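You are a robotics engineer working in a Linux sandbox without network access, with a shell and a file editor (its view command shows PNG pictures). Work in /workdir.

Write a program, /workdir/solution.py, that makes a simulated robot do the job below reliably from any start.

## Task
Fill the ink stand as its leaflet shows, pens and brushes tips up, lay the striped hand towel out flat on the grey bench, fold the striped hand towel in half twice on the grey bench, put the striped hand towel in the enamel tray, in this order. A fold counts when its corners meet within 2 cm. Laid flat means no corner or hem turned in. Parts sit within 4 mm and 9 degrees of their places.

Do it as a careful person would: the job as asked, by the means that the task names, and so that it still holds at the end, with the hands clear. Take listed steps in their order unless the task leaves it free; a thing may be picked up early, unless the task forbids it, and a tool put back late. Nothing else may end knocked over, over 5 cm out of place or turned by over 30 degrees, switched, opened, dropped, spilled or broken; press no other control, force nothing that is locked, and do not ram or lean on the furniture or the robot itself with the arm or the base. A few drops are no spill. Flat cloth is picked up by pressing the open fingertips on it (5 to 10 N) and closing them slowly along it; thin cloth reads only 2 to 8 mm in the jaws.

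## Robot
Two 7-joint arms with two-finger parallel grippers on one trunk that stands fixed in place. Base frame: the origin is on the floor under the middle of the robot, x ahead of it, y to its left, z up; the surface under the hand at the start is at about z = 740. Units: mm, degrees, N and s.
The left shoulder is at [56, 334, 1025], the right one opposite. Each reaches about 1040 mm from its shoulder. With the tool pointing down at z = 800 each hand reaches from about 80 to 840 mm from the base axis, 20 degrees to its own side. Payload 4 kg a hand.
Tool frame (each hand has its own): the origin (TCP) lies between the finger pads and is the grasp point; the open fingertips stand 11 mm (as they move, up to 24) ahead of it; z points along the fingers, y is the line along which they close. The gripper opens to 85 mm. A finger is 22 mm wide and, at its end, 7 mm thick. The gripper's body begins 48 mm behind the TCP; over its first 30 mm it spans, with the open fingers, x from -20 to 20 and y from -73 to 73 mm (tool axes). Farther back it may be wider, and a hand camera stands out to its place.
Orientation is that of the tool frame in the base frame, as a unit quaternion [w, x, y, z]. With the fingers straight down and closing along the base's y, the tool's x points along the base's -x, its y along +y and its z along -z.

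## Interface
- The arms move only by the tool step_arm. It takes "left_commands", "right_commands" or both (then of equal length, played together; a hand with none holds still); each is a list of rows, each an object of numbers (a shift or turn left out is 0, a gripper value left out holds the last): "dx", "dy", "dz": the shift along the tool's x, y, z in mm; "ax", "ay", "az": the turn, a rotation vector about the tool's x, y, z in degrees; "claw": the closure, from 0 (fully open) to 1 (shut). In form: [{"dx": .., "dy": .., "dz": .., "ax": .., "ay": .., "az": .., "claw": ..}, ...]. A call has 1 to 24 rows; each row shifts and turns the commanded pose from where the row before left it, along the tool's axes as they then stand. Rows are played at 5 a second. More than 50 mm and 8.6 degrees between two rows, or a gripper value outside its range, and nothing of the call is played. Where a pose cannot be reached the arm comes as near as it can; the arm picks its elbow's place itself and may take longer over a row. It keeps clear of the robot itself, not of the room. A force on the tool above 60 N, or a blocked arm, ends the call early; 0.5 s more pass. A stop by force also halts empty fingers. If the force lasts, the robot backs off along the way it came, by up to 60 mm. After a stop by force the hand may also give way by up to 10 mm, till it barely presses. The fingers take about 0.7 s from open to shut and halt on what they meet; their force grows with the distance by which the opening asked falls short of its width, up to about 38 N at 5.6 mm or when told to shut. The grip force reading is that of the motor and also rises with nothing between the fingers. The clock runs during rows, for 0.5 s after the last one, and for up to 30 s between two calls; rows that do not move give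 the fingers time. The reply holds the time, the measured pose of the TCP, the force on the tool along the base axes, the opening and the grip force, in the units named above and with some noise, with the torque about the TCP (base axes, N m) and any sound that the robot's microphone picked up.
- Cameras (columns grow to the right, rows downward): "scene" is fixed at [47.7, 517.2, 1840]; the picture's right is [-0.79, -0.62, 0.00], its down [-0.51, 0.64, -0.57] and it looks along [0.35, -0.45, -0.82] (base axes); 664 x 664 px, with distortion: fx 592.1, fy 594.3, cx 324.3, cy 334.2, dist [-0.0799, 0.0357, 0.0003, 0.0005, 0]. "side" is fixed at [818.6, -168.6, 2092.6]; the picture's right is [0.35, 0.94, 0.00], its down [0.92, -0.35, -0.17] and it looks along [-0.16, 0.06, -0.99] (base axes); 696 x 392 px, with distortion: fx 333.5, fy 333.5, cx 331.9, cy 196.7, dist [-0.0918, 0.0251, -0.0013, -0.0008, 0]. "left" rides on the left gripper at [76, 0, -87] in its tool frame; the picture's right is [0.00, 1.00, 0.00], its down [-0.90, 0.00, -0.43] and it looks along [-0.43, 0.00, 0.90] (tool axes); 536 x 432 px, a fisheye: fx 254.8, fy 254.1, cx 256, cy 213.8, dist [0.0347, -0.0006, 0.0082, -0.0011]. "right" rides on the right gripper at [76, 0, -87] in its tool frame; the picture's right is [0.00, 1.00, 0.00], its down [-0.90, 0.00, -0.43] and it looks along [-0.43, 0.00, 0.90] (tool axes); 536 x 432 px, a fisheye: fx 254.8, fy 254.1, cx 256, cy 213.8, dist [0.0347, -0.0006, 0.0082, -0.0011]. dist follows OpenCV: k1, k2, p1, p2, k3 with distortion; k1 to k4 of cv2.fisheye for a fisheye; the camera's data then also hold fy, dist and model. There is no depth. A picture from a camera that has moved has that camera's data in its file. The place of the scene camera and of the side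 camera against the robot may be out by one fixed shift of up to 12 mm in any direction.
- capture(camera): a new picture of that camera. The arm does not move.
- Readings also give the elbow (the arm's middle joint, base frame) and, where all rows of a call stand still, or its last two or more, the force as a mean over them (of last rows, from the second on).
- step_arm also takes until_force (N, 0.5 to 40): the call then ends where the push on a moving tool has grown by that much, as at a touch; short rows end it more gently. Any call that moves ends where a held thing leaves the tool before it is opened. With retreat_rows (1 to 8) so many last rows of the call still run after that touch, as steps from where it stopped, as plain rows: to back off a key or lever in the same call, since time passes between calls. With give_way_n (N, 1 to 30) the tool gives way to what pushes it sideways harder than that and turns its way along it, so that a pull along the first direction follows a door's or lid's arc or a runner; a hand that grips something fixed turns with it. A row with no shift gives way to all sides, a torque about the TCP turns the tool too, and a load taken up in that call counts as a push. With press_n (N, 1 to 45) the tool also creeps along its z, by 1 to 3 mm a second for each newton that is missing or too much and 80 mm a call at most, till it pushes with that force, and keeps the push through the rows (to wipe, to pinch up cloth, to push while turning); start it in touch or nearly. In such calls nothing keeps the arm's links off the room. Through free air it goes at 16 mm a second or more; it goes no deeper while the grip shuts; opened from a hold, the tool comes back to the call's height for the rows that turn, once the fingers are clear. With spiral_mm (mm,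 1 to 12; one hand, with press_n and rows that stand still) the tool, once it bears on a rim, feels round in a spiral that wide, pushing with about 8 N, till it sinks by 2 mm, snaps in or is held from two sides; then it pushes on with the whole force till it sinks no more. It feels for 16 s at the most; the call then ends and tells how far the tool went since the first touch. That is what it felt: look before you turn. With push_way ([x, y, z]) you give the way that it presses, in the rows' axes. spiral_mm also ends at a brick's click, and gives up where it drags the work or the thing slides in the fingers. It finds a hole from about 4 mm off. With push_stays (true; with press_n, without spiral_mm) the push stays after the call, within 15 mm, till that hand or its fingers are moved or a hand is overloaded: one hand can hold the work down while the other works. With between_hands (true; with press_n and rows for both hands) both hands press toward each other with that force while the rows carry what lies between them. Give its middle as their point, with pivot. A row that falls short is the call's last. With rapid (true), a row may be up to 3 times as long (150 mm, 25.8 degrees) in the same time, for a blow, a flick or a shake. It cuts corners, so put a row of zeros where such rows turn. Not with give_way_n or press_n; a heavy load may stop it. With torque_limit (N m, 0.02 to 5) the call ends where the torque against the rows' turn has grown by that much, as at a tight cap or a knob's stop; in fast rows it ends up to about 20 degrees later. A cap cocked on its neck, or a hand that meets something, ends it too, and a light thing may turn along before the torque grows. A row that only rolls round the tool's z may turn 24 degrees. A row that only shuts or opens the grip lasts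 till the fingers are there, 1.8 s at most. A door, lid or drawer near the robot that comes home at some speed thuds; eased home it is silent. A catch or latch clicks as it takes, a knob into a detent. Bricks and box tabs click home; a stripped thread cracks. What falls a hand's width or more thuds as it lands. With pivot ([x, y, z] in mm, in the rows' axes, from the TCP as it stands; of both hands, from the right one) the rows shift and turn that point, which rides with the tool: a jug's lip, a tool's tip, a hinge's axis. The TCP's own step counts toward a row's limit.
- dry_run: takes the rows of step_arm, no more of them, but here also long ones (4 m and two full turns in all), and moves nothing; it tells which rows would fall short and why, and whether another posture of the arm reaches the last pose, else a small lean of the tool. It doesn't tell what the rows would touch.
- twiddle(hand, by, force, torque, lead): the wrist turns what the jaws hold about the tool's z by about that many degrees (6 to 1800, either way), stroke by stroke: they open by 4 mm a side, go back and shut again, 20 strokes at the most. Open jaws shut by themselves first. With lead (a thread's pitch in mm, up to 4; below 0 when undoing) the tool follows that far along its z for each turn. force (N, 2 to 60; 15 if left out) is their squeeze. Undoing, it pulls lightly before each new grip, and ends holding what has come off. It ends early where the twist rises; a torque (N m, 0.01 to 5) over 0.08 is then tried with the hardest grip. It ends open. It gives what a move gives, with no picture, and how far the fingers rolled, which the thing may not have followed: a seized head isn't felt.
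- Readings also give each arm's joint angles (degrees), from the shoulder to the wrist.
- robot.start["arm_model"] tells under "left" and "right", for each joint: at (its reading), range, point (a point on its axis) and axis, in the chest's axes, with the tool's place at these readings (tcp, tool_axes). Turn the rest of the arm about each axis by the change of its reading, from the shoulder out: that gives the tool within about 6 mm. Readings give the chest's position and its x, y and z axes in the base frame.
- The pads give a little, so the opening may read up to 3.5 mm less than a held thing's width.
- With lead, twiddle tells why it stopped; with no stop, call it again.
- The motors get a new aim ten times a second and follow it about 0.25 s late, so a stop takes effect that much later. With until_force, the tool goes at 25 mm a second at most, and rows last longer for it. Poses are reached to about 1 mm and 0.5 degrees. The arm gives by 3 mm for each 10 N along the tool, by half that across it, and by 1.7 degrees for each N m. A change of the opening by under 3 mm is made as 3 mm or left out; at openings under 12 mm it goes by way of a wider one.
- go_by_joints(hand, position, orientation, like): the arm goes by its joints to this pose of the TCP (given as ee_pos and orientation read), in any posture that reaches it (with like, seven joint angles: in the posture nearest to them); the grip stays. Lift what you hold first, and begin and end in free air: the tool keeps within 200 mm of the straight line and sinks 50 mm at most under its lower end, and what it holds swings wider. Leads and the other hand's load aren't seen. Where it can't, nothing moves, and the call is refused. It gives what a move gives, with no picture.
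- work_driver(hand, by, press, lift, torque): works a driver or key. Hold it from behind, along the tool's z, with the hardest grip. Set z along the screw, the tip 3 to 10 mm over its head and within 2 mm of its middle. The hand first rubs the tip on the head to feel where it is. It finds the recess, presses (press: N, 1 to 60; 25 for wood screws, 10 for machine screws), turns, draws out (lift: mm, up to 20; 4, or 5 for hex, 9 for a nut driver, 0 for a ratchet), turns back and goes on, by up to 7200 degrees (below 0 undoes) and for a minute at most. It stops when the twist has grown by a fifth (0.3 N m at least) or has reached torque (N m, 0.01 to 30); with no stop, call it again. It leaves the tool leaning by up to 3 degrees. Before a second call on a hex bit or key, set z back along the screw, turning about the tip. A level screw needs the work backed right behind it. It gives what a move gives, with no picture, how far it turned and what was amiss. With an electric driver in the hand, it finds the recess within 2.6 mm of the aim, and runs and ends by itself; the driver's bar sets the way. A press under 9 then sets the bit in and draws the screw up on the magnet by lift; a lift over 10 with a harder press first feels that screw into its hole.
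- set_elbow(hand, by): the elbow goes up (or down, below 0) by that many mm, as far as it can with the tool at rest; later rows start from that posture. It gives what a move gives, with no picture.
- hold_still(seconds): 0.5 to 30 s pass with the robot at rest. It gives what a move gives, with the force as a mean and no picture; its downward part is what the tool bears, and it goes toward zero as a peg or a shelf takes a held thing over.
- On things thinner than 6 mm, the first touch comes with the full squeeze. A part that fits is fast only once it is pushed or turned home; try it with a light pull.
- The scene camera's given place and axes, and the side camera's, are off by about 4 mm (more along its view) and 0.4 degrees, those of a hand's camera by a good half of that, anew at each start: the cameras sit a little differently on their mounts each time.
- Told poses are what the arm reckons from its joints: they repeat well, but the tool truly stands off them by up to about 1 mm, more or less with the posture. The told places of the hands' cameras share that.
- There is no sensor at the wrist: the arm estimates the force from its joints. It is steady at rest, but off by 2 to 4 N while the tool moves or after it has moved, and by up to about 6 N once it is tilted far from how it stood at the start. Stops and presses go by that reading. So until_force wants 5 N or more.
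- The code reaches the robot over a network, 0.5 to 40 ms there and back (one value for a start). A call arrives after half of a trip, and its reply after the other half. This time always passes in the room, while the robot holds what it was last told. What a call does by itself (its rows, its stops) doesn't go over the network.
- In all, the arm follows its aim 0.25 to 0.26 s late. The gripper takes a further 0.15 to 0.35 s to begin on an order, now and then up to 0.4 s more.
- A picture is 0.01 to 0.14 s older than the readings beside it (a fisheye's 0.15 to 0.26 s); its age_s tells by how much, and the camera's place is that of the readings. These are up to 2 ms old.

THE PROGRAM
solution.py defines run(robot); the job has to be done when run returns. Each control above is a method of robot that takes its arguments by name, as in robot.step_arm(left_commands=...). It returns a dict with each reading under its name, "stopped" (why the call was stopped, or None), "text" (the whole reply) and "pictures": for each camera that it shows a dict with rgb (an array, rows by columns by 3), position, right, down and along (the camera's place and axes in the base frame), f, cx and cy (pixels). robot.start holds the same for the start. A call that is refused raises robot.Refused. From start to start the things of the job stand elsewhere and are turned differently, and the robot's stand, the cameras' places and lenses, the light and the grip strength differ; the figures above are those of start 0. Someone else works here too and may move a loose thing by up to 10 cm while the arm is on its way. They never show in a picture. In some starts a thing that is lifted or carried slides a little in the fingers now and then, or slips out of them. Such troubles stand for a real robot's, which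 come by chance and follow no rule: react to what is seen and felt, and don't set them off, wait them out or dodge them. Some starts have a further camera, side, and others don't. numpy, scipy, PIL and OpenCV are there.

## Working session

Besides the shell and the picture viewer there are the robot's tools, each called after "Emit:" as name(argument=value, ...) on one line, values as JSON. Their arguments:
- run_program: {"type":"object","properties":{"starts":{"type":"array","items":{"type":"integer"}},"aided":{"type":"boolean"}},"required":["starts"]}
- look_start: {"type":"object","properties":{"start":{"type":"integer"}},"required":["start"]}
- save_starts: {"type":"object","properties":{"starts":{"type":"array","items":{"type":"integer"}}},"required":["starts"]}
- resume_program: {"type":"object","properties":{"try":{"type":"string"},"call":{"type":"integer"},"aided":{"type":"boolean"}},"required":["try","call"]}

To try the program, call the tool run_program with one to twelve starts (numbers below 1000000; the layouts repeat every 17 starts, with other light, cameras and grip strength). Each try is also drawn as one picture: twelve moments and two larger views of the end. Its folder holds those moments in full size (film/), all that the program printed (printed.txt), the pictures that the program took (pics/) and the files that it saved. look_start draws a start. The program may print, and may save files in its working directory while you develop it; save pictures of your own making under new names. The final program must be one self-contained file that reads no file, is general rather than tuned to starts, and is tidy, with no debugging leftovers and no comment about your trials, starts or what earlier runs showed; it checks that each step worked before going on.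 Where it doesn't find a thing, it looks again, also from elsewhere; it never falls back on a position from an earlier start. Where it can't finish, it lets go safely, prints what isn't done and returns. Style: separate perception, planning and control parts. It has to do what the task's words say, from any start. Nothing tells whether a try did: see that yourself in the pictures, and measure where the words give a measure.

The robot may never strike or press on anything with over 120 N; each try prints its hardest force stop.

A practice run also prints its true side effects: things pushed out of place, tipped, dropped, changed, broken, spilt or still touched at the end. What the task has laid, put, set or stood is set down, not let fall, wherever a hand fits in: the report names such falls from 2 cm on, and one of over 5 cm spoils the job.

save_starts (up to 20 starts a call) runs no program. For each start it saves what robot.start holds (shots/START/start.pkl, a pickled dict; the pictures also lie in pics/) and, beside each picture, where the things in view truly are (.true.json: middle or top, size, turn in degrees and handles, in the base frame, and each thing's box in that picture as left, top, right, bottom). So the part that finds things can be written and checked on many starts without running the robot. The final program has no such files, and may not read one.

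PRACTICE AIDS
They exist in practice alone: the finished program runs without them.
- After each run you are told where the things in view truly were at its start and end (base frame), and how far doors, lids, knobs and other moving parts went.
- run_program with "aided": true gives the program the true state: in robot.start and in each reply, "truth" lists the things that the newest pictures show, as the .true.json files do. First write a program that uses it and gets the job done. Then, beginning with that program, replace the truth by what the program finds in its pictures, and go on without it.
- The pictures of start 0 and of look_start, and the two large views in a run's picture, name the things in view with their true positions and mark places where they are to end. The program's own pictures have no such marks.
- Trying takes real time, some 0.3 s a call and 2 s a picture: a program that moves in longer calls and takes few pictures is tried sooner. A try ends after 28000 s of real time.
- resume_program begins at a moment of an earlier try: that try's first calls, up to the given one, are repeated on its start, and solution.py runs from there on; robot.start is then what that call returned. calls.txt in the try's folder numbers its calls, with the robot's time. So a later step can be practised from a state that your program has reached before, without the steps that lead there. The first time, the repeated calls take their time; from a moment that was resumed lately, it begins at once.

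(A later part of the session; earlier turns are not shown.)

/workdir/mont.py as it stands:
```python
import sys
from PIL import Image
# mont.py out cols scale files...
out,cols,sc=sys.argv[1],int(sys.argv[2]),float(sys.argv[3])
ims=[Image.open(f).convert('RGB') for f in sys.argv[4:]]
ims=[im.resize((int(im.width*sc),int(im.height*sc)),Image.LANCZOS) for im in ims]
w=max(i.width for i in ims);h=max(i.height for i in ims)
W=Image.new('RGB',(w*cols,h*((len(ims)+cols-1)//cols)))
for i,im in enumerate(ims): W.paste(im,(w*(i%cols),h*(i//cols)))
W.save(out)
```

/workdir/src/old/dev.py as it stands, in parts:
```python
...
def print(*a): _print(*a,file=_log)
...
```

```bash
cd /workdir && cat src/a_head.py src/d_hands.py src/e1_work.py src/z_log.py
```

```text
"""Fill the ink stand, then flatten the towel, fold it twice and put it in the tray.

The file has four parts: geometry, perception (pictures to poses), planning (poses to
hand poses) and control (the arms, and the steps of the job with their checks).
Units are mm, degrees and N, in the robot's base frame.
"""
from dataclasses import dataclass, field

import cv2
import numpy as np
from scipy import ndimage
from scipy.optimize import least_squares, minimize
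from scipy.spatial.transform import Rotation

# --------------------------------------------------------------------------------------
# Geometry
# --------------------------------------------------------------------------------------

BENCH_Z = 740.0
HANDS = ("left", "right")
SIDE = {"left": 1.0, "right": -1.0}
CAMERA_MOUNT = np.array([76.0, 0.0, -87.0])
FINGER_REACH = 24.0
UP = np.array([0.0, 0.0, 1.0])


def unit(vector):
    vector = np.asarray(vector, float)
    return vector / (np.linalg.norm(vector) + 1e-12)


def heading(vector):
    return float(np.degrees(np.arctan2(vector[1], vector[0])))


def angle_between(a, b):
    return float(np.degrees(np.arccos(np.clip(unit(a) @ unit(b), -1.0, 1.0))))


def way(angle):
    """The level unit vector with this heading."""
    return np.array([np.cos(np.radians(angle)), np.sin(np.radians(angle))])


def wrap(angle, period=360.0, middle=0.0):
    return (angle - middle + period / 2) % period - period / 2 + middle


def turn(vector):
    """The matrix of a rotation vector given in degrees."""
    return Rotation.from_rotvec(vector, degrees=True).as_matrix()


def turn_z(angle):
    return turn([0.0, 0.0, angle])


def at(xy, z):
    return np.array([xy[0], xy[1], z], float)


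def distance(a, b):
    """Level distance between two points."""
    return float(np.hypot(a[0] - b[0], a[1] - b[1]))


def tool_axes(facing, lean=(0.0, 0.0)):
    """Tool axes with the camera at heading `facing` and the wrist leaning towards `lean`."""
    return turn([-lean[1], lean[0], 0.0]) @ turn_z(facing) @ np.diag([1.0, -1.0, -1.0])


def facing_and_lean(hand, axes):
    """The inverse of tool_axes, with the facing inside the range of that hand's wrist."""
    back = -axes[:, 2]
    lean = unit(back[:2]) * np.degrees(np.arccos(np.clip(back[2], -1.0, 1.0)))
    facing = heading(turn([lean[1], -lean[0], 0.0]) @ axes[:, 0])
    return np.array([wrap(facing, middle=-45.0 * SIDE[hand]), *lean])


@dataclass
class Pose:
    """A frame: of a tool, or of a thing."""
    point: np.ndarray
    axes: np.ndarray

    def place(self, local):
        return np.asarray(local, float) @ self.axes.T + self.point

    def local(self, points):
        return (np.asarray(points, float) - self.point) @ self.axes

    def shifted(self, shift):
        return Pose(self.point + np.asarray(shift, float), self.axes)

    def at_height(self, z):
        return Pose(at(self.point, z), self.axes)

    @property
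    def yaw(self):
        return heading(self.axes[:, 0])


# --------------------------------------------------------------------------------------
# Control: the arms
# --------------------------------------------------------------------------------------

class Hands:
    """Plays paths of tool poses on the arms and keeps track of the commanded poses."""

    ROWS_PER_CALL = 24

    def __init__(self, robot):
        self.robot = robot
        self.reading = robot.start
        self.arms = {hand: Arm(robot.start, hand) for hand in HANDS}
        self.aim = {hand: self.pose(hand) for hand in HANDS}

    def pose(self, hand):
        w, x, y, z = self.reading[hand + "_orientation"]
        return Pose(np.array(self.reading[hand + "_ee_pos"], float), Rotation.from_quat([x, y, z, w]).as_matrix())

    def joints(self, hand):
        return np.array(self.reading[hand + "_joint angles"], float)

    def opening(self, hand):
        return float(self.reading[hand + "_gripper_width"])

    def force(self, hand):
        return np.array(self.reading[hand + "_wrist_force"], float)

    def picture(self, camera):
        return self.robot.capture(camera=camera)["pictures"][camera]

    def rest(self, seconds=0.5):
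        self.reading = {**self.reading, **self.robot.hold_still(seconds=seconds)}

    def forget_press(self, hands):
        """After a press the commanded pose is not known; in free air it is the measured one."""
        for hand in hands:
            self.aim[hand] = Pose(self.pose(hand).point, self.aim[hand].axes)

    def swing(self, hand, goal, joints):
        """Go by the joints into a posture, in as many parts as keep each near a straight line."""
        arm, first = self.arms[hand], self.joints(hand)
        bulge = np.linalg.norm(arm.links((first + joints) / 2)[0].point - (self.aim[hand].point + goal.point) / 2)
        parts = 1 + int(np.sqrt(bulge / 95.0))
        for part in range(1, parts + 1):
            like = first + (joints - first) * part / parts
            pose = goal if part == parts else arm.links(like)[0]
            x, y, z, w = Rotation.from_matrix(pose.axes).as_quat().tolist()
            try:
                reply = self.robot.go_by_joints(hand=hand, position=pose.point.tolist(), orientation=[w, x, y, z], like=like.tolist())
            except self.robot.Refused:
                continue
            self.reading = {**self.reading, **reply}
            self.aim[hand] = self.pose(hand)
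            if reply["stopped"]:
                return

    def play(self, paths, openings=None, **options):
        """Play one pose per row for each hand in `paths`; return why it stopped, or None."""
        length = len(next(iter(paths.values())))
        for first in range(0, length, self.ROWS_PER_CALL):
            commands = {}
            for hand, path in paths.items():
                rows = []
                for index in range(first, min(length, first + self.ROWS_PER_CALL)):
                    last, pose = self.aim[hand], path[index]
                    swing = Rotation.from_matrix(last.axes.T @ pose.axes).as_rotvec(degrees=True)
                    row = dict(zip(("dx", "dy", "dz", "ax", "ay", "az"), map(float, [*last.local(pose.point), *swing])))
                    if openings is not None:
                        row["claw"] = float(np.clip(1.0 - openings[index] / 85.0, 0.0, 1.0))
                    rows.append(row)
                    self.aim[hand] = pose
                commands[hand + "_commands"] = rows
            self.reading = self.robot.step_arm(**commands, **options)
            stopped = self.reading["stopped"] or ("out of reach" if "out of reach" in self.reading["text"] else None)
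            for hand in paths:
                if stopped:
                    self.aim[hand] = self.pose(hand)
                elif "press_n" in options:
                    self.aim[hand] = Pose(self.pose(hand).point, self.aim[hand].axes)
            if stopped:
                return stopped
        return None

    def follow(self, routes, step=45.0, opening=None, **options):
        """Go through waypoints in straight lines; the hands pass theirs at the same time."""
        paths = {hand: [] for hand in routes}
        last = dict(self.aim)
        for waypoints in zip(*routes.values()):
            goals = dict(zip(routes, waypoints))
            rows = max(rows_needed(hand, last[hand], goals[hand], step) for hand in routes)
            for hand in routes:
                paths[hand] += line_of(hand, last[hand], goals[hand], rows)
            last.update(goals)
        length = len(next(iter(paths.values())))
        return self.play(paths, None if opening is None else [opening] * length, **options)

    def move(self, hand, *waypoints, **options):
        return self.follow({hand: waypoints}, **options)

    def stay(self, hands, rows, opening=None, **options):
        paths = {hand: [self.aim[hand]] * rows for hand in hands}
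        return self.play(paths, None if opening is None else [opening] * rows, **options)


class Unfinished(Exception):
    """A step of the job could not be done."""


class Worker:
    """Looking and moving about over the bench, for all steps of the job."""

    PARKED = {"left": Pose(np.array([380.0, 490.0, 1080.0]), tool_axes(-20.0)),
              "right": Pose(np.array([420.0, -390.0, 1080.0]), tool_axes(15.0))}

    def __init__(self, robot):
        self.hands = Hands(robot)
        self.mount_error = {hand: np.zeros(6) for hand in HANDS}
        self.bench_tone = {hand: None for hand in HANDS}
        self.scene = None

    def look(self, hand):
        """A picture is a little older than its readings, so the arm first comes to rest."""
        hands = self.hands
        hands.rest()
        view = View(hands.picture(hand), hands.pose(hand), hands.opening(hand), self.mount_error[hand], self.bench_tone[hand])
        if self.bench_tone[hand] is None:
            self.bench_tone[hand] = view.bench_tone
        return view

    def reach(self, hand, goal, relief, load=None, opening=None, then=()):
        """Go up as far as the things on the way ask for, across, and down; tell whether the hand arrived.

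        Where that, or the poses to come in `then`, would strain the arm, it crosses by its joints into a better posture.
        """
        hands, arm, start = self.hands, self.hands.arms[hand], self.hands.aim[hand]
        points = hand_points(85.0) if load is None else np.vstack([hand_points(40.0), load])
        level = crossing_level(hand, start, goal, relief, points) if relief else 1060.0
        waypoints = [pose.at_height(level) for pose in (start, goal) if pose.point[2] < level] + [goal]
        strain = arm.strain(hands.joints(hand), path_through(hand, [start, *waypoints, *then]), relief.wall) if relief else 0.0
        route = swing_route(hand, arm, hands.joints(hand), start, [goal, *then], level, relief, points) if strain > 0.0 else None
        if strain > 0: note("strain", hand, strain, route and route[3], route and route[2])
        if route is not None and route[3] < strain - 2.0:
            leaving, arrival, joints, _ = route
            if leaving.point[2] > start.point[2] + 1.0:
                hands.move(hand, leaving)
            hands.swing(hand, arrival, joints)
            if distance(hands.aim[hand].point, goal.point) < 10.0 and angle_between(hands.aim[hand].axes[:, 2], goal.axes[:, 2]) < 5.0:
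                waypoints = [goal]
            else:
                waypoints = [hands.aim[hand].at_height(max(level, hands.aim[hand].point[2])), goal.at_height(max(level, goal.point[2])), goal]
        if len(waypoints) > 1 and strain > 0.0 and hands.move(hand, *waypoints[:-1], opening=opening):
            return False
        return hands.move(hand, *waypoints[-1 if strain > 0.0 else 0:], opening=opening) is None

    def make_way_for(self, hand, relief):
        other = "left" if hand == "right" else "right"
        if np.linalg.norm(self.hands.aim[other].point - self.PARKED[other].point) > 20.0:
            self.reach(other, self.PARKED[other], relief)

    def travel(self, hand, goal, relief, load=None, opening=None, then=()):
        """Move one hand with the other out of its way."""
        self.make_way_for(hand, relief)
        return self.reach(hand, goal, relief, load, opening, then)

    def look_down(self, hand, point, height, relief, **options):
        pose = viewpoint(hand, relief, point, height, **options)
        if pose is None:
            return None
        load = options.get("load")
        self.travel(hand, pose, relief, load, opening=85.0 if load is None else None)
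        return self.look(hand)

    def survey(self, aside=0.0):
        """Look over the whole bench from three places; `aside` shifts them for another try."""
        hands = self.hands
        relief = Relief(self.scene) if self.scene else None
        left, right, middle = (camera_above(hand, (x + 0.4 * aside, y + aside), 440.0, 0.0, 15.0)
                               for hand, x, y in (("left", 480.0, 280.0), ("right", 480.0, -350.0), ("right", 490.0, -70.0)))
        self.reach("right", right, relief, opening=85.0)
        self.reach("left", left, relief, opening=85.0)
        views = [self.look("left"), self.look("right")]
        hands.follow({"left": [self.PARKED["left"]], "right": [middle]})
        views.append(self.look("right"))
        self.scene = read_scene(views, self.scene.seated if self.scene else set())
        return self.scene

    def pinch(self, tools, opening, inward=None):
        """Press the open fingertips on the cloth and close them slowly; tell whether every hand has hold of it.

        `inward` gives for each hand a level shift, made while the jaws close.
        """
        hands, rows = self.hands, int(opening / 6.0) + 1
        hands.follow({hand: [tool] for hand, tool in tools.items()}, until_force=10.0)
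        hands.stay(tools, 5, press_n=9.0)
        shares = np.arange(1, rows + 1) / rows
        paths = {hand: [hands.aim[hand].shifted(at(inward[hand], 0.0) * share if inward else 0.0) for share in shares] for hand in tools}
        hands.play(paths, opening * (1.0 - shares), press_n=9.0)
        if max(hands.opening(hand) for hand in tools) > 4.5:
            hands.stay(tools, 4, opening=0.0, press_n=3.0)
        hands.follow({hand: [hands.aim[hand].shifted(UP * 12.0)] for hand in tools})
        hands.forget_press(tools)
        return all(0.5 < hands.opening(hand) < 18.0 for hand in tools)


import sys as _sys, os as _os, re as _re, pickle as _pickle, time as _time
np.set_printoptions(precision=1, suppress=True, linewidth=220)
_logf = open('log.txt', 'w', buffering=1)
_print = print
def log(*a): _print(*a, file=_logf)
try: RUN, START = [int(a) for a in _re.findall(r'\d+', _os.path.basename(_os.getcwd()))[:2]]
except Exception: RUN = START = 0
LIMIT = 700
class Spy:
    def __init__(s, robot):
        if 'arm_model' not in robot.start: robot.start.update({k: v for k, v in _pickle.load(open('/workdir/shots/%d/start.pkl' % (START % 17), 'rb')).items() if k in ('arm_model',)})
        s.r = robot; s.start = robot.start; s.Refused = robot.Refused; s.n = 0; s.T = {}; s.last = robot.start; s.note(robot.start); s.t0 = _time.time()
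    def note(s, o):
        for t in o.get('truth') or []: s.T[t['name']] = t
    def step_arm(s, **k):
        if s.last['t'] - s.start['t'] > LIMIT: raise TimeoutError('limit')
        o = s.r.step_arm(**k); s.n += 1; s.note(o); s.last = o
        opt = {a: (np.round(b, 2).tolist()) for a, b in k.items() if not a.endswith('_commands')}
        for h in HANDS:
            if h + '_commands' in k:
                ex = [l[:110] for l in o['text'].split('\n') if ('out of reach' in l or 'first touch' in l or 'sound' in l or 'short' in l or 'clear of' in l)]
                el = o[h + '_elbow']; s.wall = s.T['grey bench']['top'][1] - 590 if 'grey bench' in s.T else -9999
                if el[2] < 1000 or el[1] < s.wall + 130: ex.append('ELBOW %s' % el)
                log('  #%d t%.0f %s' % (s.n, o['t'], h[0].upper()), len(k[h + '_commands']), np.array(o[h + '_ee_pos']), 'w%.1f' % o[h + '_gripper_width'], 'F', np.array(o[h + '_wrist_force']), opt or '', (o['stopped'] or '')[8:90], *ex)
        return o
    def capture(s, camera):
        o = s.r.capture(camera=camera); s.n += 1; s.note(o)
        rec = {k: v for k, v in s.last.items() if k.endswith(('_pos', '_orientation', '_width', 'angles'))}
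        rec['truth'] = o.get('truth'); rec['tag'] = _sys._getframe(3).f_code.co_name + '<' + _sys._getframe(4).f_code.co_name; W = getattr(s, 'worker', None)
        if W and camera in HANDS: rec['mount'] = W.mount_error[camera]; rec['bench'] = W.bench_tone[camera]
        _pickle.dump(rec, open('cap%03d.pkl' % s.n, 'wb'))
        log('  #%d cap' % s.n, camera, rec['tag'], 'wall %.0f' % (_time.time() - s.t0))
        return o
    def __getattr__(s, n):
        f = getattr(s.r, n)
        def g(**k):
            try: o = f(**k)
            except s.Refused as e: log('* REFUSED', n, str(e)[:300]); raise
            s.n += 1; s.note(o); s.last = {**s.last, **o}
            if n != 'hold_still': log('  #%d t%.0f' % (s.n, o.get('t', 0)), n, k.get('hand'), np.array(k.get('like', [])), np.array(o.get('%s_joint angles' % k.get('hand'), [])), o.get('stopped'))
            return o
        return g

def note(what, *a):
    T = SPY.T; out = []; part = None
    if sys_caller() in ('TowelWork', 'Spreader', 'Folder'): return towel_note(what, *a)
    for x in a:
        if isinstance(x, Part): part = x; out.append(x.colour)
        elif isinstance(x, Pose):
            t = T.get(part.name if part else 'ink stand')
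            c = x.place(UP * part.shape.height / 2) if part else x.point - UP * 13
            out.append('%s yaw %.1f tilt %.0f' % (c, x.yaw, tilt_of(x)))
            if t: out.append('ERR %s %.1f' % (c - t['centre'], wrap(x.yaw - t['yaw'], 90)))
        elif isinstance(x, np.ndarray): out.append(np.array2string(x, precision=2))
        elif isinstance(x, float): out.append('%.2f' % x)
        else: out.append(x)
    if what == 'examine': out.append('c%.2f' % getattr(fit_part, 'miss', 0))
    if part and what in ('touch', 'spiral', 'seated', 'not seated', 'sight') and part.name in T and 'ink stand' in T:
        t, st = T[part.name], T['ink stand']; F = level_frame(st['centre'], SEAT_Z + part.shape.height / 2, st['yaw'] + 90)
        out.append('TRUE off %s yaw %d tilt %d stand %s %s' % (F.local(t['centre']) - at(part.seat, 0), t['yaw'] - st['yaw'], t['tilt'], st['centre'][:2], st['yaw']))
    log('*', what, *out)

def sys_caller(): return type(_sys._getframe(2).f_locals.get('self')).__name__
def towel_note(what, *a):
    t = SPY.T.get('striped hand towel', {}); c = np.array(t.get('own_corners', np.zeros((4, 3))), float); out = []
    for x in a:
        if isinstance(x, Cloth):
            out.append('area %.2f' % (x.area / TOWEL_LENGTH / TOWEL_WIDTH)); cl = x
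        elif isinstance(x, list) and x and isinstance(x[0], Corner):
            for k in x[:5]:
                d = np.linalg.norm(c[:, :2] - k.point, axis=1); i = d.argmin()
                if k.score > 0.4: out.append('%s%.2f h%.0f f%.0f %s' % ('S' if k.striped else 'C', k.score, k.height, k.free, 'c%d:%.0f' % (i, d[i]) if d[i] < 25 else 'FALSE'))
        elif isinstance(x, Pose): out.append('%s %.1f' % (x.point[:2], x.yaw))
        elif isinstance(x, float): out.append('%.1f' % x)
        else: out.append(x)
    if what in ('inspect', 'fold seen'):
        im = draw_cloth(cl, a[2] if what == 'inspect' else [], c); cv2.imwrite('i%03d.jpg' % SPY.n, im[..., ::-1])
    if what.startswith('fold'): out.append('meet %s' % np.array([np.linalg.norm(c[i] - c[j]) for i, j in ((0, 3), (1, 2), (0, 1), (2, 3), (0, 2), (1, 3))]).astype(int))
    if what == 'took':
        for h in a[0]:
            d = np.linalg.norm(c - tip_of(SPY.worker.hands.pose(h)), axis=1); out.append('%s->c%d:%.0f' % (h[0], d.argmin(), d.min()))
    log('*', '#%d t%.0f' % (SPY.n, SPY.last['t']), what, *out, '| open', t.get('lies_open'), 'top %.0f' % (t.get('top_z', 0) - 740), 'z', (c[:, 2] - 740).astype(int))
def draw_cloth(C, corners, truth):
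    t = C.plan.tones; g = t[..., 0] - (t[..., 1] + t[..., 2]) / 3
    im = np.ascontiguousarray(np.uint8(np.clip(np.exp(np.stack([g + t[..., 1], g, g + t[..., 2]], -1)) * 125, 0, 255))); P = C.plan; q = lambda p: tuple(int(round(a)) for a in P.cells(p))
    for p in C.outline()[::3]: im[q(p)[1], q(p)[0]] = (255, 255, 0)
    corners = [c for c in corners if c.score > 0.4]
    for c in corners:
        col = (255, 0, 0) if c.striped else (0, 200, 0)
        cv2.line(im, q(c.point), q(c.point + c.long * 40), col, 1); cv2.line(im, q(c.point), q(c.point + c.short * 20), col, 1)
    for i, p in enumerate(truth): cv2.circle(im, q(C.view.on_level(C.view.project(np.array(p)), P.z)), 5, [(255, 0, 0), (0, 160, 0), (255, 0, 255), (0, 0, 0)][i], 2)
    im = np.ascontiguousarray(im[::-1, ::-1]); H, W = im.shape[:2]
    for c in corners: u, v = q(c.point); cv2.putText(im, '%d h%d' % (c.score * 100, c.height), (W - u + 5, H - v - 5), 0, 0.55, (255, 255, 0), 1)
    im = np.ascontiguousarray(im[40:-40, 60:-60]); cv2.putText(im, '%d #%d' % (START, SPY.n), (5, 20), 0, 0.7, (255, 255, 255), 2)
    return im
```

```bash
cd /workdir && for s in 11 28 45; do echo "=== $s"; grep '^\*' runs/021_start$s/log.txt | grep -v strain | cut -c1-260; done
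```

```text
=== 11
* place [ 342.  -104.1  740. ] 2.0 194.0
* #15 t25 inspect right area 0.28 S0.83 h5 f30 c0:4 C0.63 h13 f36 FALSE C0.42 h15 f26 FALSE | open 0.26 top 81 z [ 2  1 81  1]
* #20 t38 took {'right': (2.1, ((-8, 44, 0.5), 30.0))} r->c0:4 | open 0.26 top 74 z [13  1 74  1]
* #22 t46 drawn | open 0.42 top 78 z [61  1  3  8]
* #28 t54 inspect left area 0.43 C0.75 h15 f6 c2:14 S0.74 h12 f50 FALSE | open 0.42 top 78 z [61  1  3  8]
* #35 t76 took {'left': (2.9, None)} l->c2:9 | open 0.42 top 78 z [62  1 11  8]
* #38 t82 stretched 422.7 | open 0.15 top 300 z [284 152 285 109]
* #47 t96 inspect left area 0.48 C1.00 h0 f78 c1:1 S0.92 h7 f78 c3:4 C0.81 h7 f62 c2:3 | open 0.46 top 44 z [34  1  1  7]
* #52 t105 took {'left': (2.5, ((7, 34, 0.5), 78.0))} l->c1:19 | open 0.45 top 44 z [34  1  1  7]
* #55 t111 stretched 317.0 | open 0.1 top 295 z [285 273  65  51]
* #56 t116 laid 0 | open 0.92 top 23 z [4 2 5 7]
* #57 t118 opened | open 0.96 top 20 z [3 3 5 7]
* #58 t119 swept | open 0.97 top 21 z [16  6  5  7]
* #59 t120 released | open 0.98 top 30 z [14 30  5  7]
* #66 t131 inspect right area 1.05 S0.91 h5 f78 c3:9 C0.84 h3 f78 c2:5 S0.84 h6 f78 c0:6 C0.73 h5 f78 FALSE | open 0.98 top 30 z [14 30  5  7]
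* #75 t157 took {'left': (2.1, ((6, 44, 0), 78.0)), 'right': (2.5, ((6, 44, 0), 78.0))} l->c2:20 r->c3:22 | open 0.92 top 27 z [12 27  6  1]
* #78 t163 stretched 346.7 | open 0.1 top 293 z [ 73  74 268 263]
* #79 t168 laid 1 | open 0.85 top 16 z [2 1 8 3]
* #80 t169 opened | open 0.89 top 9 z [2 1 3 2]
* #81 t171 released | open 0.89 top 11 z [ 2  1 11  7]
* #90 t186 inspect right area 0.94 S0.95 h5 f78 FALSE C0.93 h7 f78 FALSE S0.87 h8 f78 c0:8 C0.83 h2 f78 c1:5 | open 0.89 top 11 z [ 2  1 11  7]
* #98 t208 took {'left': (2.9, ((-8, 44, 0.5), 78.0)), 'right': (3.6, ((-8, 44, 0.5), 78.0))} l->c2:13 r->c3:8 | open 0.76 top 25 z [ 3  1 25 20]
* #101 t214 stretched 340.2 | open 0.1 top 298 z [ 74  78 297 293]
* #102 t219 laid 0 | open 0.86 top 18 z [ 2  1 18 13]
* #103 t221 opened | open 0.88 top 20 z [ 2  1 20 17]
* #104 t223 swept | open 0.88 top 18 z [ 2  1 16 13]
* #105 t224 released | open 0.88 top 16 z [ 2  1 13 16]
* #112 t235 inspect right area 0.94 C0.93 h3 f78 FALSE S0.89 h3 f78 c0:7 C0.83 h0 f78 c1:4 S0.70 h5 f20 c3:24 | open 0.88 top 16 z [ 2  1 13 16]
* #119 t259 took {'left': (2.5, ((7, 34, 0), 78.0)), 'right': (2.1, ((7, 34, 0), 78.0))} l->c1:10 r->c0:4 | open 0.8 top 25 z [11  7 14 16]
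* LIMIT
=== 28
* place [ 348.  -101.1  740. ] 2.0 200.0
* #16 t24 inspect right area 0.27 S0.83 h3 f26 c0:3 C0.62 h8 f42 FALSE | open 0.26 top 81 z [ 2  1 81  1]
* #21 t37 took {'right': (0.0, ((7, 34, 0), 26.0))} r->c0:44 | open 0.27 top 58 z [ 2  1 58  3]
* #29 t48 inspect right area 0.29 S0.96 h0 f32 c0:2 C0.54 h5 f42 FALSE | open 0.28 top 58 z [ 2  1 58  2]
* #34 t61 took {'right': (1.3, ((7, 34, 0.5), 32.0))} r->c0:35 | open 0.27 top 57 z [11  1 57  1]
* #36 t70 drawn | open 0.42 top 70 z [32  1  5 25]
* #42 t77 inspect left area 0.41 C0.98 h3 f58 c1:2 C0.63 h8 f34 FALSE C0.56 h3 f18 c2:2 | open 0.42 top 71 z [33  1  5 23]
* #47 t94 took {'left': (2.6, ((6, 44, 0), 58.0))} l->c1:18 | open 0.42 top 71 z [33  1  4 27]
* #50 t100 stretched 330.1 | open 0.14 top 298 z [248 272  75  88]
* #51 t105 laid 1 | open 0.77 top 24 z [15  2  5  8]
* #52 t107 opened | open 0.77 top 28 z [20  3  5  8]
* #53 t108 released | open 0.77 top 27 z [20  3  5  8]
* #60 t118 inspect right area 0.80 C0.98 h0 f78 c2:4 S0.94 h8 f78 c3:2 C0.73 h8 f78 FALSE | open 0.77 top 27 z [20  3  5  8]
* #68 t138 took {'left': (2.0, ((-8, 44, 0.5), 78.0)), 'right': (1.7, ((-8, 44, 0.5), 78.0))} l->c2:11 r->c3:12 | open 0.71 top 27 z [23  3 12 26]
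* #71 t144 stretched 345.8 | open 0.09 top 298 z [ 42  64 285 297]
* #72 t149 laid 0 | open 0.93 top 19 z [ 1  1  6 17]
* #73 t150 opened | open 0.99 top 27 z [ 1  1 27  1]
* #74 t152 swept | open 1.0 top 10 z [1 1 1 1]
* #75 t153 released | open 1.0 top 10 z [1 1 4 1]
* #82 t164 inspect right area 1.04 S0.99 h0 f78 c3:4 C0.78 h7 f78 c2:7 C0.76 h0 f78 c1:4 S0.75 h2 f78 c0:4 | open 1.0 top 10 z [1 1 4 1]
* FLAT
* #89 t190 took {'left': (2.6, None), 'right': (2.3, None)} l->c2:111 r->c3:112 | open 0.88 top 26 z [1 1 1 1]
* #90 t195 fold laid True 43.0 meet [  3   4 356 357 360 353] | open 0.49 top 24 z [3 5 4 1]
* #96 t206 fold seen area 0.52 -88.1 359.8 135.6 0.9 meet [  4   4 356 356 360 352] | open 0.5 top 13 z [3 5 4 1]
* #102 t227 took {'right': (4.3, None)} r->c1:157 | open 0.43 top 47 z [3 5 4 1]
* #104 t234 fold laid True 50.0 meet [18  4 12  9 17 10] | open 0.25 top 40 z [2 4 2 1]
* #109 t241 fold seen area 0.27 87.2 183.6 135.0 1.0 meet [18  4 13  9 17 10] | open 0.26 top 29 z [2 4 2 1]
* #116 t254 took {'right': (4.0, None)} r->c0:153 | open 0.23 top 42 z [2 4 2 1]
* #118 t262 fold laid True 29.0 meet [19 24 27 24 43 14] | open 0.27 top 42 z [ 5 10  6  5]
* LIMIT
=== 45
* place [366.  -95.1 740. ] -2.0 236.0
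* #18 t31 inspect right area 0.26 S0.81 h0 f28 c0:4 C0.61 h5 f46 FALSE C0.42 h8 f26 FALSE | open 0.26 top 81 z [ 2  1 81  1]
* #23 t43 took {'right': (0.0, ((7, 34, 0.5), 28.0))} r->c0:47 | open 0.27 top 70 z [ 2  1 70  2]
* #31 t54 inspect right area 0.28 S0.90 h0 f34 c0:3 C0.51 h3 f52 FALSE | open 0.28 top 67 z [ 2  1 67  2]
* #37 t73 took {'right': (2.3, ((6, 44, 0), 34.0))} r->c0:49 | open 0.28 top 52 z [ 2  1 49  3]
* #39 t82 drawn | open 0.45 top 69 z [ 6  5  1 20]
* #47 t93 inspect left area 0.39 C0.90 h0 f76 c1:3 S0.47 h2 f66 FALSE | open 0.46 top 69 z [ 5  5  1 20]
* #53 t106 took {'left': (2.3, ((-8, 44, 0.5), 76.0))} l->c1:9 | open 0.43 top 69 z [ 5 11  1 20]
* #56 t113 stretched 359.2 | open 0.19 top 301 z [200 286 106 195]
* #65 t128 inspect left area 0.57 C0.99 h0 f78 c2:2 C0.84 h14 f78 FALSE | open 0.57 top 43 z [ 5  3  3 28]
* #71 t146 took {'left': (3.0, ((7, 34, 0), 78.0))} l->c1:2 | open 0.57 top 43 z [ 5 12  3 28]
* #74 t152 stretched 326.1 | open 0.18 top 308 z [219 287 132 193]
* #75 t157 laid 0 | open 0.58 top 37 z [8 8 4 6]
* #76 t158 opened | open 0.62 top 27 z [6 6 3 3]
* #77 t160 swept | open 0.64 top 31 z [6 5 3 3]
* #78 t161 released | open 0.65 top 33 z [9 6 3 3]
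* #85 t172 inspect right area 0.66 C0.98 h0 f78 c2:2 C0.63 h0 f6 FALSE | open 0.65 top 33 z [9 6 3 3]
* #91 t186 took {'right': (1.5, ((7, 34, 0.5), 78.0))} r->c2:18 | open 0.63 top 31 z [ 7  5 14  5]
* #94 t197 drawn | open 0.42 top 69 z [ 6  3 48 20]
* #102 t210 inspect left area 0.42 S0.81 h0 f56 FALSE C0.45 h0 f6 FALSE | open 0.42 top 70 z [ 6  3 48 20]
* #108 t229 took {'left': (2.7, ((6, 44, 0), 56.0))} l->c0:17 | open 0.41 top 70 z [27  3 48 17]
* #111 t236 stretched 415.4 | open 0.18 top 304 z [301 121 264 162]
* #120 t251 inspect left area 0.49 S0.97 h0 f64 c3:1 S0.97 h0 f76 c0:2 C0.91 h0 f78 c1:1 S0.40 h22 f60 FALSE | open 0.48 top 40 z [1 6 9 1]
* LIMIT
```

```bash
cd /workdir && for s in 12 29 46 15 32; do echo "=== $s"; grep '^\*' runs/021_start$s/log.txt | grep -v strain | cut -c1-230; done
```

```text
=== 12
* place [ 384.  -149.6  740. ] 0.0 242.0
* #16 t25 inspect right area 0.35 S0.92 h5 f78 c3:6 S0.90 h8 f48 c0:20 | open 0.33 top 57 z [ 1  1 22  2]
* #21 t36 took {'right': (0.0, ((7, 34, 0), 78.0))} r->c3:32 | open 0.33 top 57 z [ 1  1 22  2]
* #29 t44 inspect right area 0.36 S0.99 h5 f78 c3:2 S0.73 h10 f54 c0:17 | open 0.33 top 57 z [ 1  1 22  2]
* #35 t58 took {'right': (0.0, ((7, 34, 0.5), 78.0))} r->c3:34 | open 0.33 top 57 z [ 1  1 23  2]
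* #43 t66 inspect right area 0.36 S0.98 h3 f76 c3:3 S0.73 h10 f44 c0:14 | open 0.33 top 57 z [ 1  1 23  2]
* #48 t79 took {'right': (2.4, ((6, 44, 0), 76.0))} r->c3:18 | open 0.32 top 57 z [ 1  1 26  1]
* #50 t88 drawn | open 0.4 top 84 z [ 3  1  2 46]
* #56 t95 inspect left area 0.43 C0.96 h5 f78 c2:2 S0.63 h2 f78 c0:5 C0.51 h34 f32 FALSE S0.45 h0 f78 FALSE | open 0.4 top 83 z [ 3  1  2 46]
* #61 t106 took {'left': (2.4, ((-8, 44, 0.5), 78.0))} l->c2:12 | open 0.39 top 84 z [ 3  2  6 46]
* #64 t112 stretched 335.0 | open 0.08 top 303 z [ 83  64 285 270]
* #65 t117 laid 0 | open 0.89 top 25 z [1 5 4 1]
* #66 t119 opened | open 0.92 top 22 z [1 5 1 1]
* #67 t121 swept | open 0.9 top 17 z [1 5 1 1]
* #68 t122 released | open 0.9 top 17 z [1 5 1 1]
* #75 t132 inspect right area 0.97 S0.98 h8 f78 c0:7 C0.96 h3 f78 c1:5 C0.86 h3 f78 c2:15 S0.44 h10 f78 FALSE S0.40 h2 f26 c3:4 | open 0.9 top 17 z [1 5 1 1]
* #82 t153 took {'left': (2.0, ((7, 34, 0), 78.0)), 'right': (0.4, ((7, 34, 0), 78.0))} l->c1:6 r->c0:22 | open 0.88 top 24 z [1 8 1 1]
* #93 t170 inspect right area 0.97 S0.96 h8 f78 c0:6 C0.90 h5 f78 c2:16 C0.78 h15 f78 c1:4 S0.50 h5 f26 c3:4 S0.47 h15 f78 FALSE | open 0.9 top 17 z [1 3 1 1]
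* #99 t183 took {'right': (2.4, ((7, 34, 0.5), 78.0))} r->c0:14 | open 0.88 top 22 z [9 2 1 1]
* #101 t192 drawn | open 0.57 top 72 z [59  1  1  1]
* #107 t199 inspect left area 0.57 C0.97 h5 f78 c2:16 C0.46 h22 f78 FALSE | open 0.57 top 72 z [59  1  1  1]
* #113 t217 took {'left': (2.4, ((6, 44, 0), 78.0))} l->c2:17 | open 0.54 top 72 z [59  4  1  1]
* #116 t223 stretched 421.0 | open 0.16 top 298 z [284 146 260 127]
* #125 t238 inspect left area 0.56 C0.88 h7 f78 c1:3 S0.84 h7 f78 c3:6 C0.80 h7 f38 c2:1 | open 0.52 top 48 z [35  1  1  1]
* #130 t249 took {'left': (2.4, ((-8, 44, 0.5), 78.0))} l->c1:14 | open 0.5 top 48 z [35  7  1  1]
* #133 t255 stretched 323.8 | open 0.08 top 299 z [282 285  61  63]
* #134 t260 laid 1 | open 0.91 top 20 z [3 6 5 2]
* #135 t261 opened | open 0.92 top 17 z [ 4 17  5  2]
* LIMIT
=== 29
* place [ 389.  -147.1  740. ] 0.0 250.0
* #16 t23 inspect right area 0.34 S0.93 h0 f76 c3:2 S0.85 h5 f50 c0:15 | open 0.33 top 57 z [ 1  1 22  2]
* #21 t33 took {'right': (1.3, ((7, 34, 0.5), 76.0))} r->c3:26 | open 0.32 top 57 z [ 1  1 23  1]
* #30 t45 inspect right area 0.43 S0.90 h0 f66 c0:17 S0.84 h13 f68 c3:2 | open 0.41 top 45 z [ 1  1 21  2]
* #37 t68 took {'right': (2.6, ((6, 44, 0), 66.0))} r->c0:18 | open 0.41 top 45 z [ 1  1 20  1]
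* #39 t76 drawn | open 0.47 top 78 z [31  1  1  1]
* #45 t84 inspect left area 0.46 C0.73 h5 f52 FALSE | open 0.47 top 78 z [31  1  1  1]
* #51 t97 took {'left': (2.6, ((-8, 44, 0.5), 52.0))} l->c2:39 | open 0.44 top 78 z [31  1  1  1]
* #54 t103 stretched 382.5 | open 0.17 top 301 z [263 172 257 124]
* #63 t117 inspect left area 0.56 C0.99 h0 f44 c2:2 S0.94 h0 f78 c3:1 C0.91 h0 f78 c1:1 | open 0.54 top 49 z [21  1  1  3]
* #68 t127 took {'left': (2.6, ((7, 34, 0), 78.0))} l->c1:18 | open 0.51 top 49 z [21  1  1  3]
* #71 t133 stretched 333.4 | open 0.1 top 300 z [263 273  75  93]
* #72 t138 laid 1 | open 0.81 top 20 z [3 2 1 3]
* #73 t140 opened | open 0.81 top 17 z [3 3 1 3]
* #74 t141 released | open 0.81 top 17 z [3 2 1 3]
* #81 t152 inspect right area 0.84 C0.96 h0 f78 c2:0 S0.95 h0 f78 FALSE S0.91 h0 f78 c3:1 C0.65 h5 f78 FALSE | open 0.81 top 17 z [3 2 1 3]
* #88 t169 took {'left': (1.9, ((7, 34, 0.5), 78.0)), 'right': (1.9, ((7, 34, 0.5), 78.0))} l->c2:18 r->c3:13 | open 0.73 top 24 z [3 2 8 7]
* #91 t175 stretched 334.9 | open 0.12 top 301 z [ 65  64 264 285]
* #92 t181 laid 0 | open 0.88 top 21 z [ 1  1 12  4]
* #93 t183 opened | open 0.89 top 18 z [1 1 8 4]
* #94 t184 swept | open 0.89 top 18 z [ 1  1 15  3]
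* #95 t186 released | open 0.89 top 19 z [ 1  1 15 14]
* #102 t196 inspect right area 0.91 C0.97 h0 f78 FALSE C0.94 h0 f78 c1:0 S0.85 h8 f78 c0:2 S0.46 h8 f78 c3:18 | open 0.89 top 19 z [ 1  1 15 14]
* #109 t213 took {'left': (2.6, ((6, 44, 0), 78.0)), 'right': (2.6, ((6, 44, 0), 78.0))} l->c1:20 r->c0:15 | open 0.76 top 24 z [ 9  1 16 19]
* #112 t219 stretched 326.4 | open 0.1 top 300 z [285 274  76  84]
* #113 t224 laid 1 | open 0.83 top 20 z [5 2 5 7]
* #114 t226 opened | open 0.87 top 11 z [3 3 5 7]
* #115 t227 released | open 0.87 top 12 z [4 3 5 7]
* #122 t237 inspect right area 0.91 S0.98 h5 f78 c0:24 C0.96 h0 f78 FALSE C0.94 h0 f78 c2:2 S0.87 h11 f78 c3:3 | open 0.87 top 12 z [4 3 5 7]
* #129 t254 took {'left': (1.9, ((-8, 44, 0.5), 78.0)), 'right': (6.7, ((-8, 44, 0.5), 78.0))} l->c1:18 r->c0:12 | open 0.77 top 43 z [20 28  6  7]
* #132 t260 stretched 339.3 | open 0.07 top 316 z [295 301  92  97]
* LIMIT
=== 46
* place [ 387.  -143.1  740. ] 0.0 248.0
* #17 t24 inspect right area 0.34 S0.93 h0 f78 c3:2 S0.88 h8 f48 c0:16 | open 0.33 top 57 z [ 1  1 22  2]
* #22 t40 took {'right': (2.4, ((6, 44, 0), 78.0))} r->c3:22 | open 0.32 top 57 z [ 1  1 23  1]
* #24 t48 drawn | open 0.41 top 78 z [ 1  2  1 42]
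* #30 t56 inspect left area 0.40 C0.95 h0 f78 c1:4 C0.46 h18 f48 FALSE | open 0.41 top 78 z [ 1  2  1 43]
* #35 t68 took {'left': (2.7, ((-8, 44, 0.5), 78.0))} l->c1:10 | open 0.38 top 78 z [ 1  9  1 43]
* #38 t75 stretched 419.8 | open 0.22 top 300 z [149 285 128 268]
* #47 t89 inspect left area 0.53 C1.00 h5 f50 c2:3 S0.93 h8 f78 c0:2 C0.80 h5 f78 c1:6 C0.75 h10 f78 FALSE | open 0.5 top 51 z [ 1  1  5 19]
* #52 t100 took {'left': (2.4, ((7, 34, 0), 50.0))} l->c2:20 | open 0.47 top 51 z [ 1  1  1 19]
* #55 t106 stretched 326.4 | open 0.16 top 311 z [149 193 275 269]
* #56 t111 laid 0 | open 0.42 top 32 z [1 7 1 1]
* #57 t112 opened | open 0.44 top 30 z [1 7 1 1]
* #58 t114 swept | open 0.43 top 31 z [1 7 1 1]
* #59 t115 released | open 0.43 top 71 z [ 1  9 71  1]
* #66 t125 inspect right area 0.45 S0.99 h8 f54 FALSE S0.99 h0 f78 c0:2 C0.62 h8 f24 FALSE C0.41 h13 f16 c1:13 | open 0.43 top 31 z [ 1  9 25  1]
* #73 t142 took {'left': (3.2, ((7, 34, 0.5), 24.0)), 'right': (1.6, ((7, 34, 0.5), 54.0))} l->c1:29 r->c3:16 | open 0.37 top 33 z [ 1  9 13  1]
* #76 t149 stretched 362.5 | open 0.21 top 312 z [202 244 303 246]
* #89 t170 inspect right area 0.34 S0.98 h0 f68 c0:1 C0.57 h5 f26 c1:4 | open 0.33 top 48 z [ 1  1 20  1]
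* #94 t187 took {'right': (2.7, ((6, 44, 0), 68.0))} r->c0:21 | open 0.32 top 49 z [ 1  1 20  1]
* #96 t196 drawn | open 0.44 top 79 z [46  1  1  1]
* #102 t203 inspect left area 0.42 C0.96 h2 f36 c2:4 C0.83 h0 f78 c1:5 | open 0.44 top 78 z [46  1  1  1]
* #108 t220 took {'left': (2.7, ((-8, 44, 0.5), 78.0))} l->c1:4 | open 0.42 top 79 z [46 10  1  1]
* #111 t225 stretched 324.4 | open 0.11 top 304 z [283 284  61  76]
* #112 t230 laid 1 | open 0.88 top 22 z [3 6 5 1]
* #113 t232 opened | open 0.92 top 23 z [3 1 5 1]
* #114 t233 released | open 0.92 top 23 z [3 1 5 1]
* #121 t244 inspect right area 0.95 S0.99 h0 f78 FALSE S0.98 h0 f78 c3:2 C0.97 h2 f78 c2:3 | open 0.92 top 23 z [3 1 5 1]
* LIMIT
=== 15
* place [442.  -38.6 740. ] 2.0 300.0
* #15 t24 inspect right area 0.26 S0.99 h0 f42 c0:3 C0.47 h5 f18 FALSE C0.46 h18 f44 FALSE | open 0.26 top 58 z [ 3  1 47 38]
* #21 t38 took {'right': (2.5, ((-8, 44, 0.5), 42.0))} r->c0:16 | open 0.25 top 49 z [13  1 42 37]
* #23 t47 drawn | open 0.4 top 78 z [58  1 29  1]
* #29 t54 inspect left area 0.40 | open 0.4 top 78 z [59  1 29  1]
* #35 t72 took {'left': (1.9, None)} l->c2:68 | open 0.39 top 78 z [59  1 41  1]
* #38 t79 stretched 369.2 | open 0.22 top 317 z [285 184 317 115]
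* #47 t94 inspect left area 0.54 S0.95 h7 f78 c3:5 | open 0.5 top 51 z [35  1 46  2]
* #52 t112 took {'left': (0.0, None)} l->c2:3 | open 0.51 top 51 z [35  1  9  2]
* #60 t121 inspect left area 0.54 S0.95 h0 f78 c3:4 C0.56 h0 f6 c2:13 | open 0.51 top 51 z [35  1 18  2]
* #65 t132 took {'left': (3.1, ((6, 44, 0), 6.0))} l->c2:17 | open 0.49 top 51 z [35  1 23  2]
* #68 t140 stretched 400.4 | open 0.21 top 306 z [285 214 299 113]
* #77 t154 inspect left area 0.56 S0.95 h0 f78 c3:4 | open 0.5 top 51 z [36  2  9  2]
* #82 t167 took {'left': (0.0, None)} l->c2:19 | open 0.51 top 51 z [36  1  1  2]
* #90 t176 inspect left area 0.57 S0.94 h0 f78 c3:6 | open 0.51 top 51 z [36  1  1  2]
* #95 t188 took {'left': (0.0, None)} l->c2:16 | open 0.5 top 51 z [36  1  1  2]
* #107 t206 inspect right area 0.53 S0.98 h10 f78 c3:5 S0.91 h6 f78 FALSE S0.50 h13 f60 c0:4 | open 0.48 top 29 z [3 1 1 2]
* #113 t217 took {'right': (1.6, ((7, 34, 0.5), 78.0))} r->c3:21 | open 0.46 top 28 z [4 2 1 5]
* #115 t226 drawn | open 0.46 top 68 z [ 1 10  7 46]
* #121 t233 inspect left area 0.44 C0.94 h5 f52 c1:8 | open 0.46 top 69 z [ 1 10  7 47]
* #128 t254 took {'left': (2.5, ((6, 44, 0), 52.0))} l->c1:9 | open 0.43 top 69 z [ 1 16  8 47]
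* #131 t260 stretched 416.4 | open 0.29 top 298 z [156 290 123 282]
* LIMIT
=== 32
* place [443.  -33.5 740. ] 0.0 298.0
* #17 t23 inspect right area 0.25 S0.98 h0 f36 c0:4 C0.48 h6 f28 FALSE C0.46 h19 f46 FALSE | open 0.26 top 58 z [ 3  1 47 38]
* #22 t36 took {'right': (2.5, ((7, 34, 0), 36.0))} r->c0:26 | open 0.27 top 45 z [10  1 42 36]
* #24 t44 drawn | open 0.31 top 74 z [55 23  2  2]
* #30 t51 inspect left area 0.30 C0.96 h5 f46 FALSE S0.95 h5 f78 c3:1 | open 0.31 top 75 z [55 23  3  2]
* #36 t62 took {'left': (2.5, ((7, 34, 0.5), 46.0))} l->c1:18 | open 0.3 top 75 z [55  4  6  2]
* #39 t69 stretched 324.4 | open 0.11 top 301 z [287 269  78  76]
* #40 t74 laid 1 | open 0.87 top 24 z [5 1 1 2]
* #41 t75 opened | open 0.92 top 21 z [3 1 1 2]
* #42 t77 released | open 0.97 top 9 z [1 1 1 2]
* #49 t88 inspect right area 1.01 C0.99 h0 f78 c2:4 S0.98 h0 f78 c3:5 S0.95 h0 f78 c0:3 C0.61 h5 f78 c1:5 | open 0.97 top 9 z [1 1 1 2]
* #55 t109 took {'left': (2.5, ((6, 44, 0), 78.0)), 'right': (2.5, ((6, 44, 0), 78.0))} l->c2:19 r->c3:23 | open 0.89 top 25 z [1 1 1 1]
* #58 t115 stretched 332.2 | open 0.08 top 300 z [ 78  76 274 275]
* #59 t120 laid 0 | open 0.84 top 20 z [1 2 4 5]
* #60 t122 opened | open 0.89 top 6 z [1 2 3 2]
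* #61 t123 swept | open 0.89 top 7 z [1 2 6 1]
* #62 t124 released | open 0.89 top 8 z [1 2 6 8]
* #69 t134 inspect right area 0.91 C1.00 h0 f78 FALSE S0.99 h2 f78 FALSE S0.93 h6 f78 c0:3 C0.84 h0 f78 c1:6 | open 0.89 top 8 z [1 2 6 8]
* #76 t150 took {'left': (3.6, ((-8, 44, 0.5), 78.0)), 'right': (6.4, ((-8, 44, 0.5), 78.0))} l->c2:4 r->c3:8 | open 0.78 top 33 z [ 1  2 16 18]
* #79 t157 stretched 342.4 | open 0.09 top 308 z [100  91 289 293]
* #80 t162 laid 1 | open 0.77 top 29 z [ 1  2 10 13]
* #81 t163 opened | open 0.85 top 22 z [ 1  2 14 10]
* #82 t164 released | open 0.87 top 18 z [ 1  2 12  7]
* #89 t174 inspect right area 0.89 S0.95 h5 f78 FALSE S0.92 h8 f78 c0:3 C0.86 h0 f78 c1:6 C0.78 h15 f78 c2:13 | open 0.87 top 18 z [ 1  2 12  7]
* #96 t196 took {'left': (0.0, ((7, 34, 0), 78.0)), 'right': (2.0, ((7, 34, 0), 78.0))} l->c1:40 r->c0:17 | open 0.85 top 23 z [5 2 5 7]
* #107 t211 inspect right area 0.88 S0.96 h5 f78 FALSE S0.87 h5 f62 c0:2 C0.86 h8 f78 c2:24 C0.86 h0 f78 c1:4 | open 0.86 top 13 z [5 2 5 7]
* #113 t225 took {'left': (1.7, ((7, 34, 0.5), 78.0)), 'right': (0.0, ((7, 34, 0.5), 78.0))} l->c2:15 r->c3:11 | open 0.78 top 23 z [ 3  2 23  5]
* #124 t241 inspect right area 0.82 S0.93 h3 f78 c3:24 S0.93 h10 f66 c0:8 C0.91 h5 f32 FALSE C0.88 h0 f78 c1:5 | open 0.79 top 15 z [3 2 5 5]
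* LIMIT
```

```bash
cd /workdir && python3 mont.py v/a.png 4 0.9 runs/021_start11/i*.jpg runs/021_start28/i0[4-9]*.jpg runs/021_start28/i1*.jpg; python3 -c "
from PIL import Image; print(Image.open('v/a.png').size)"
```

```text
(1944, 1080)
```

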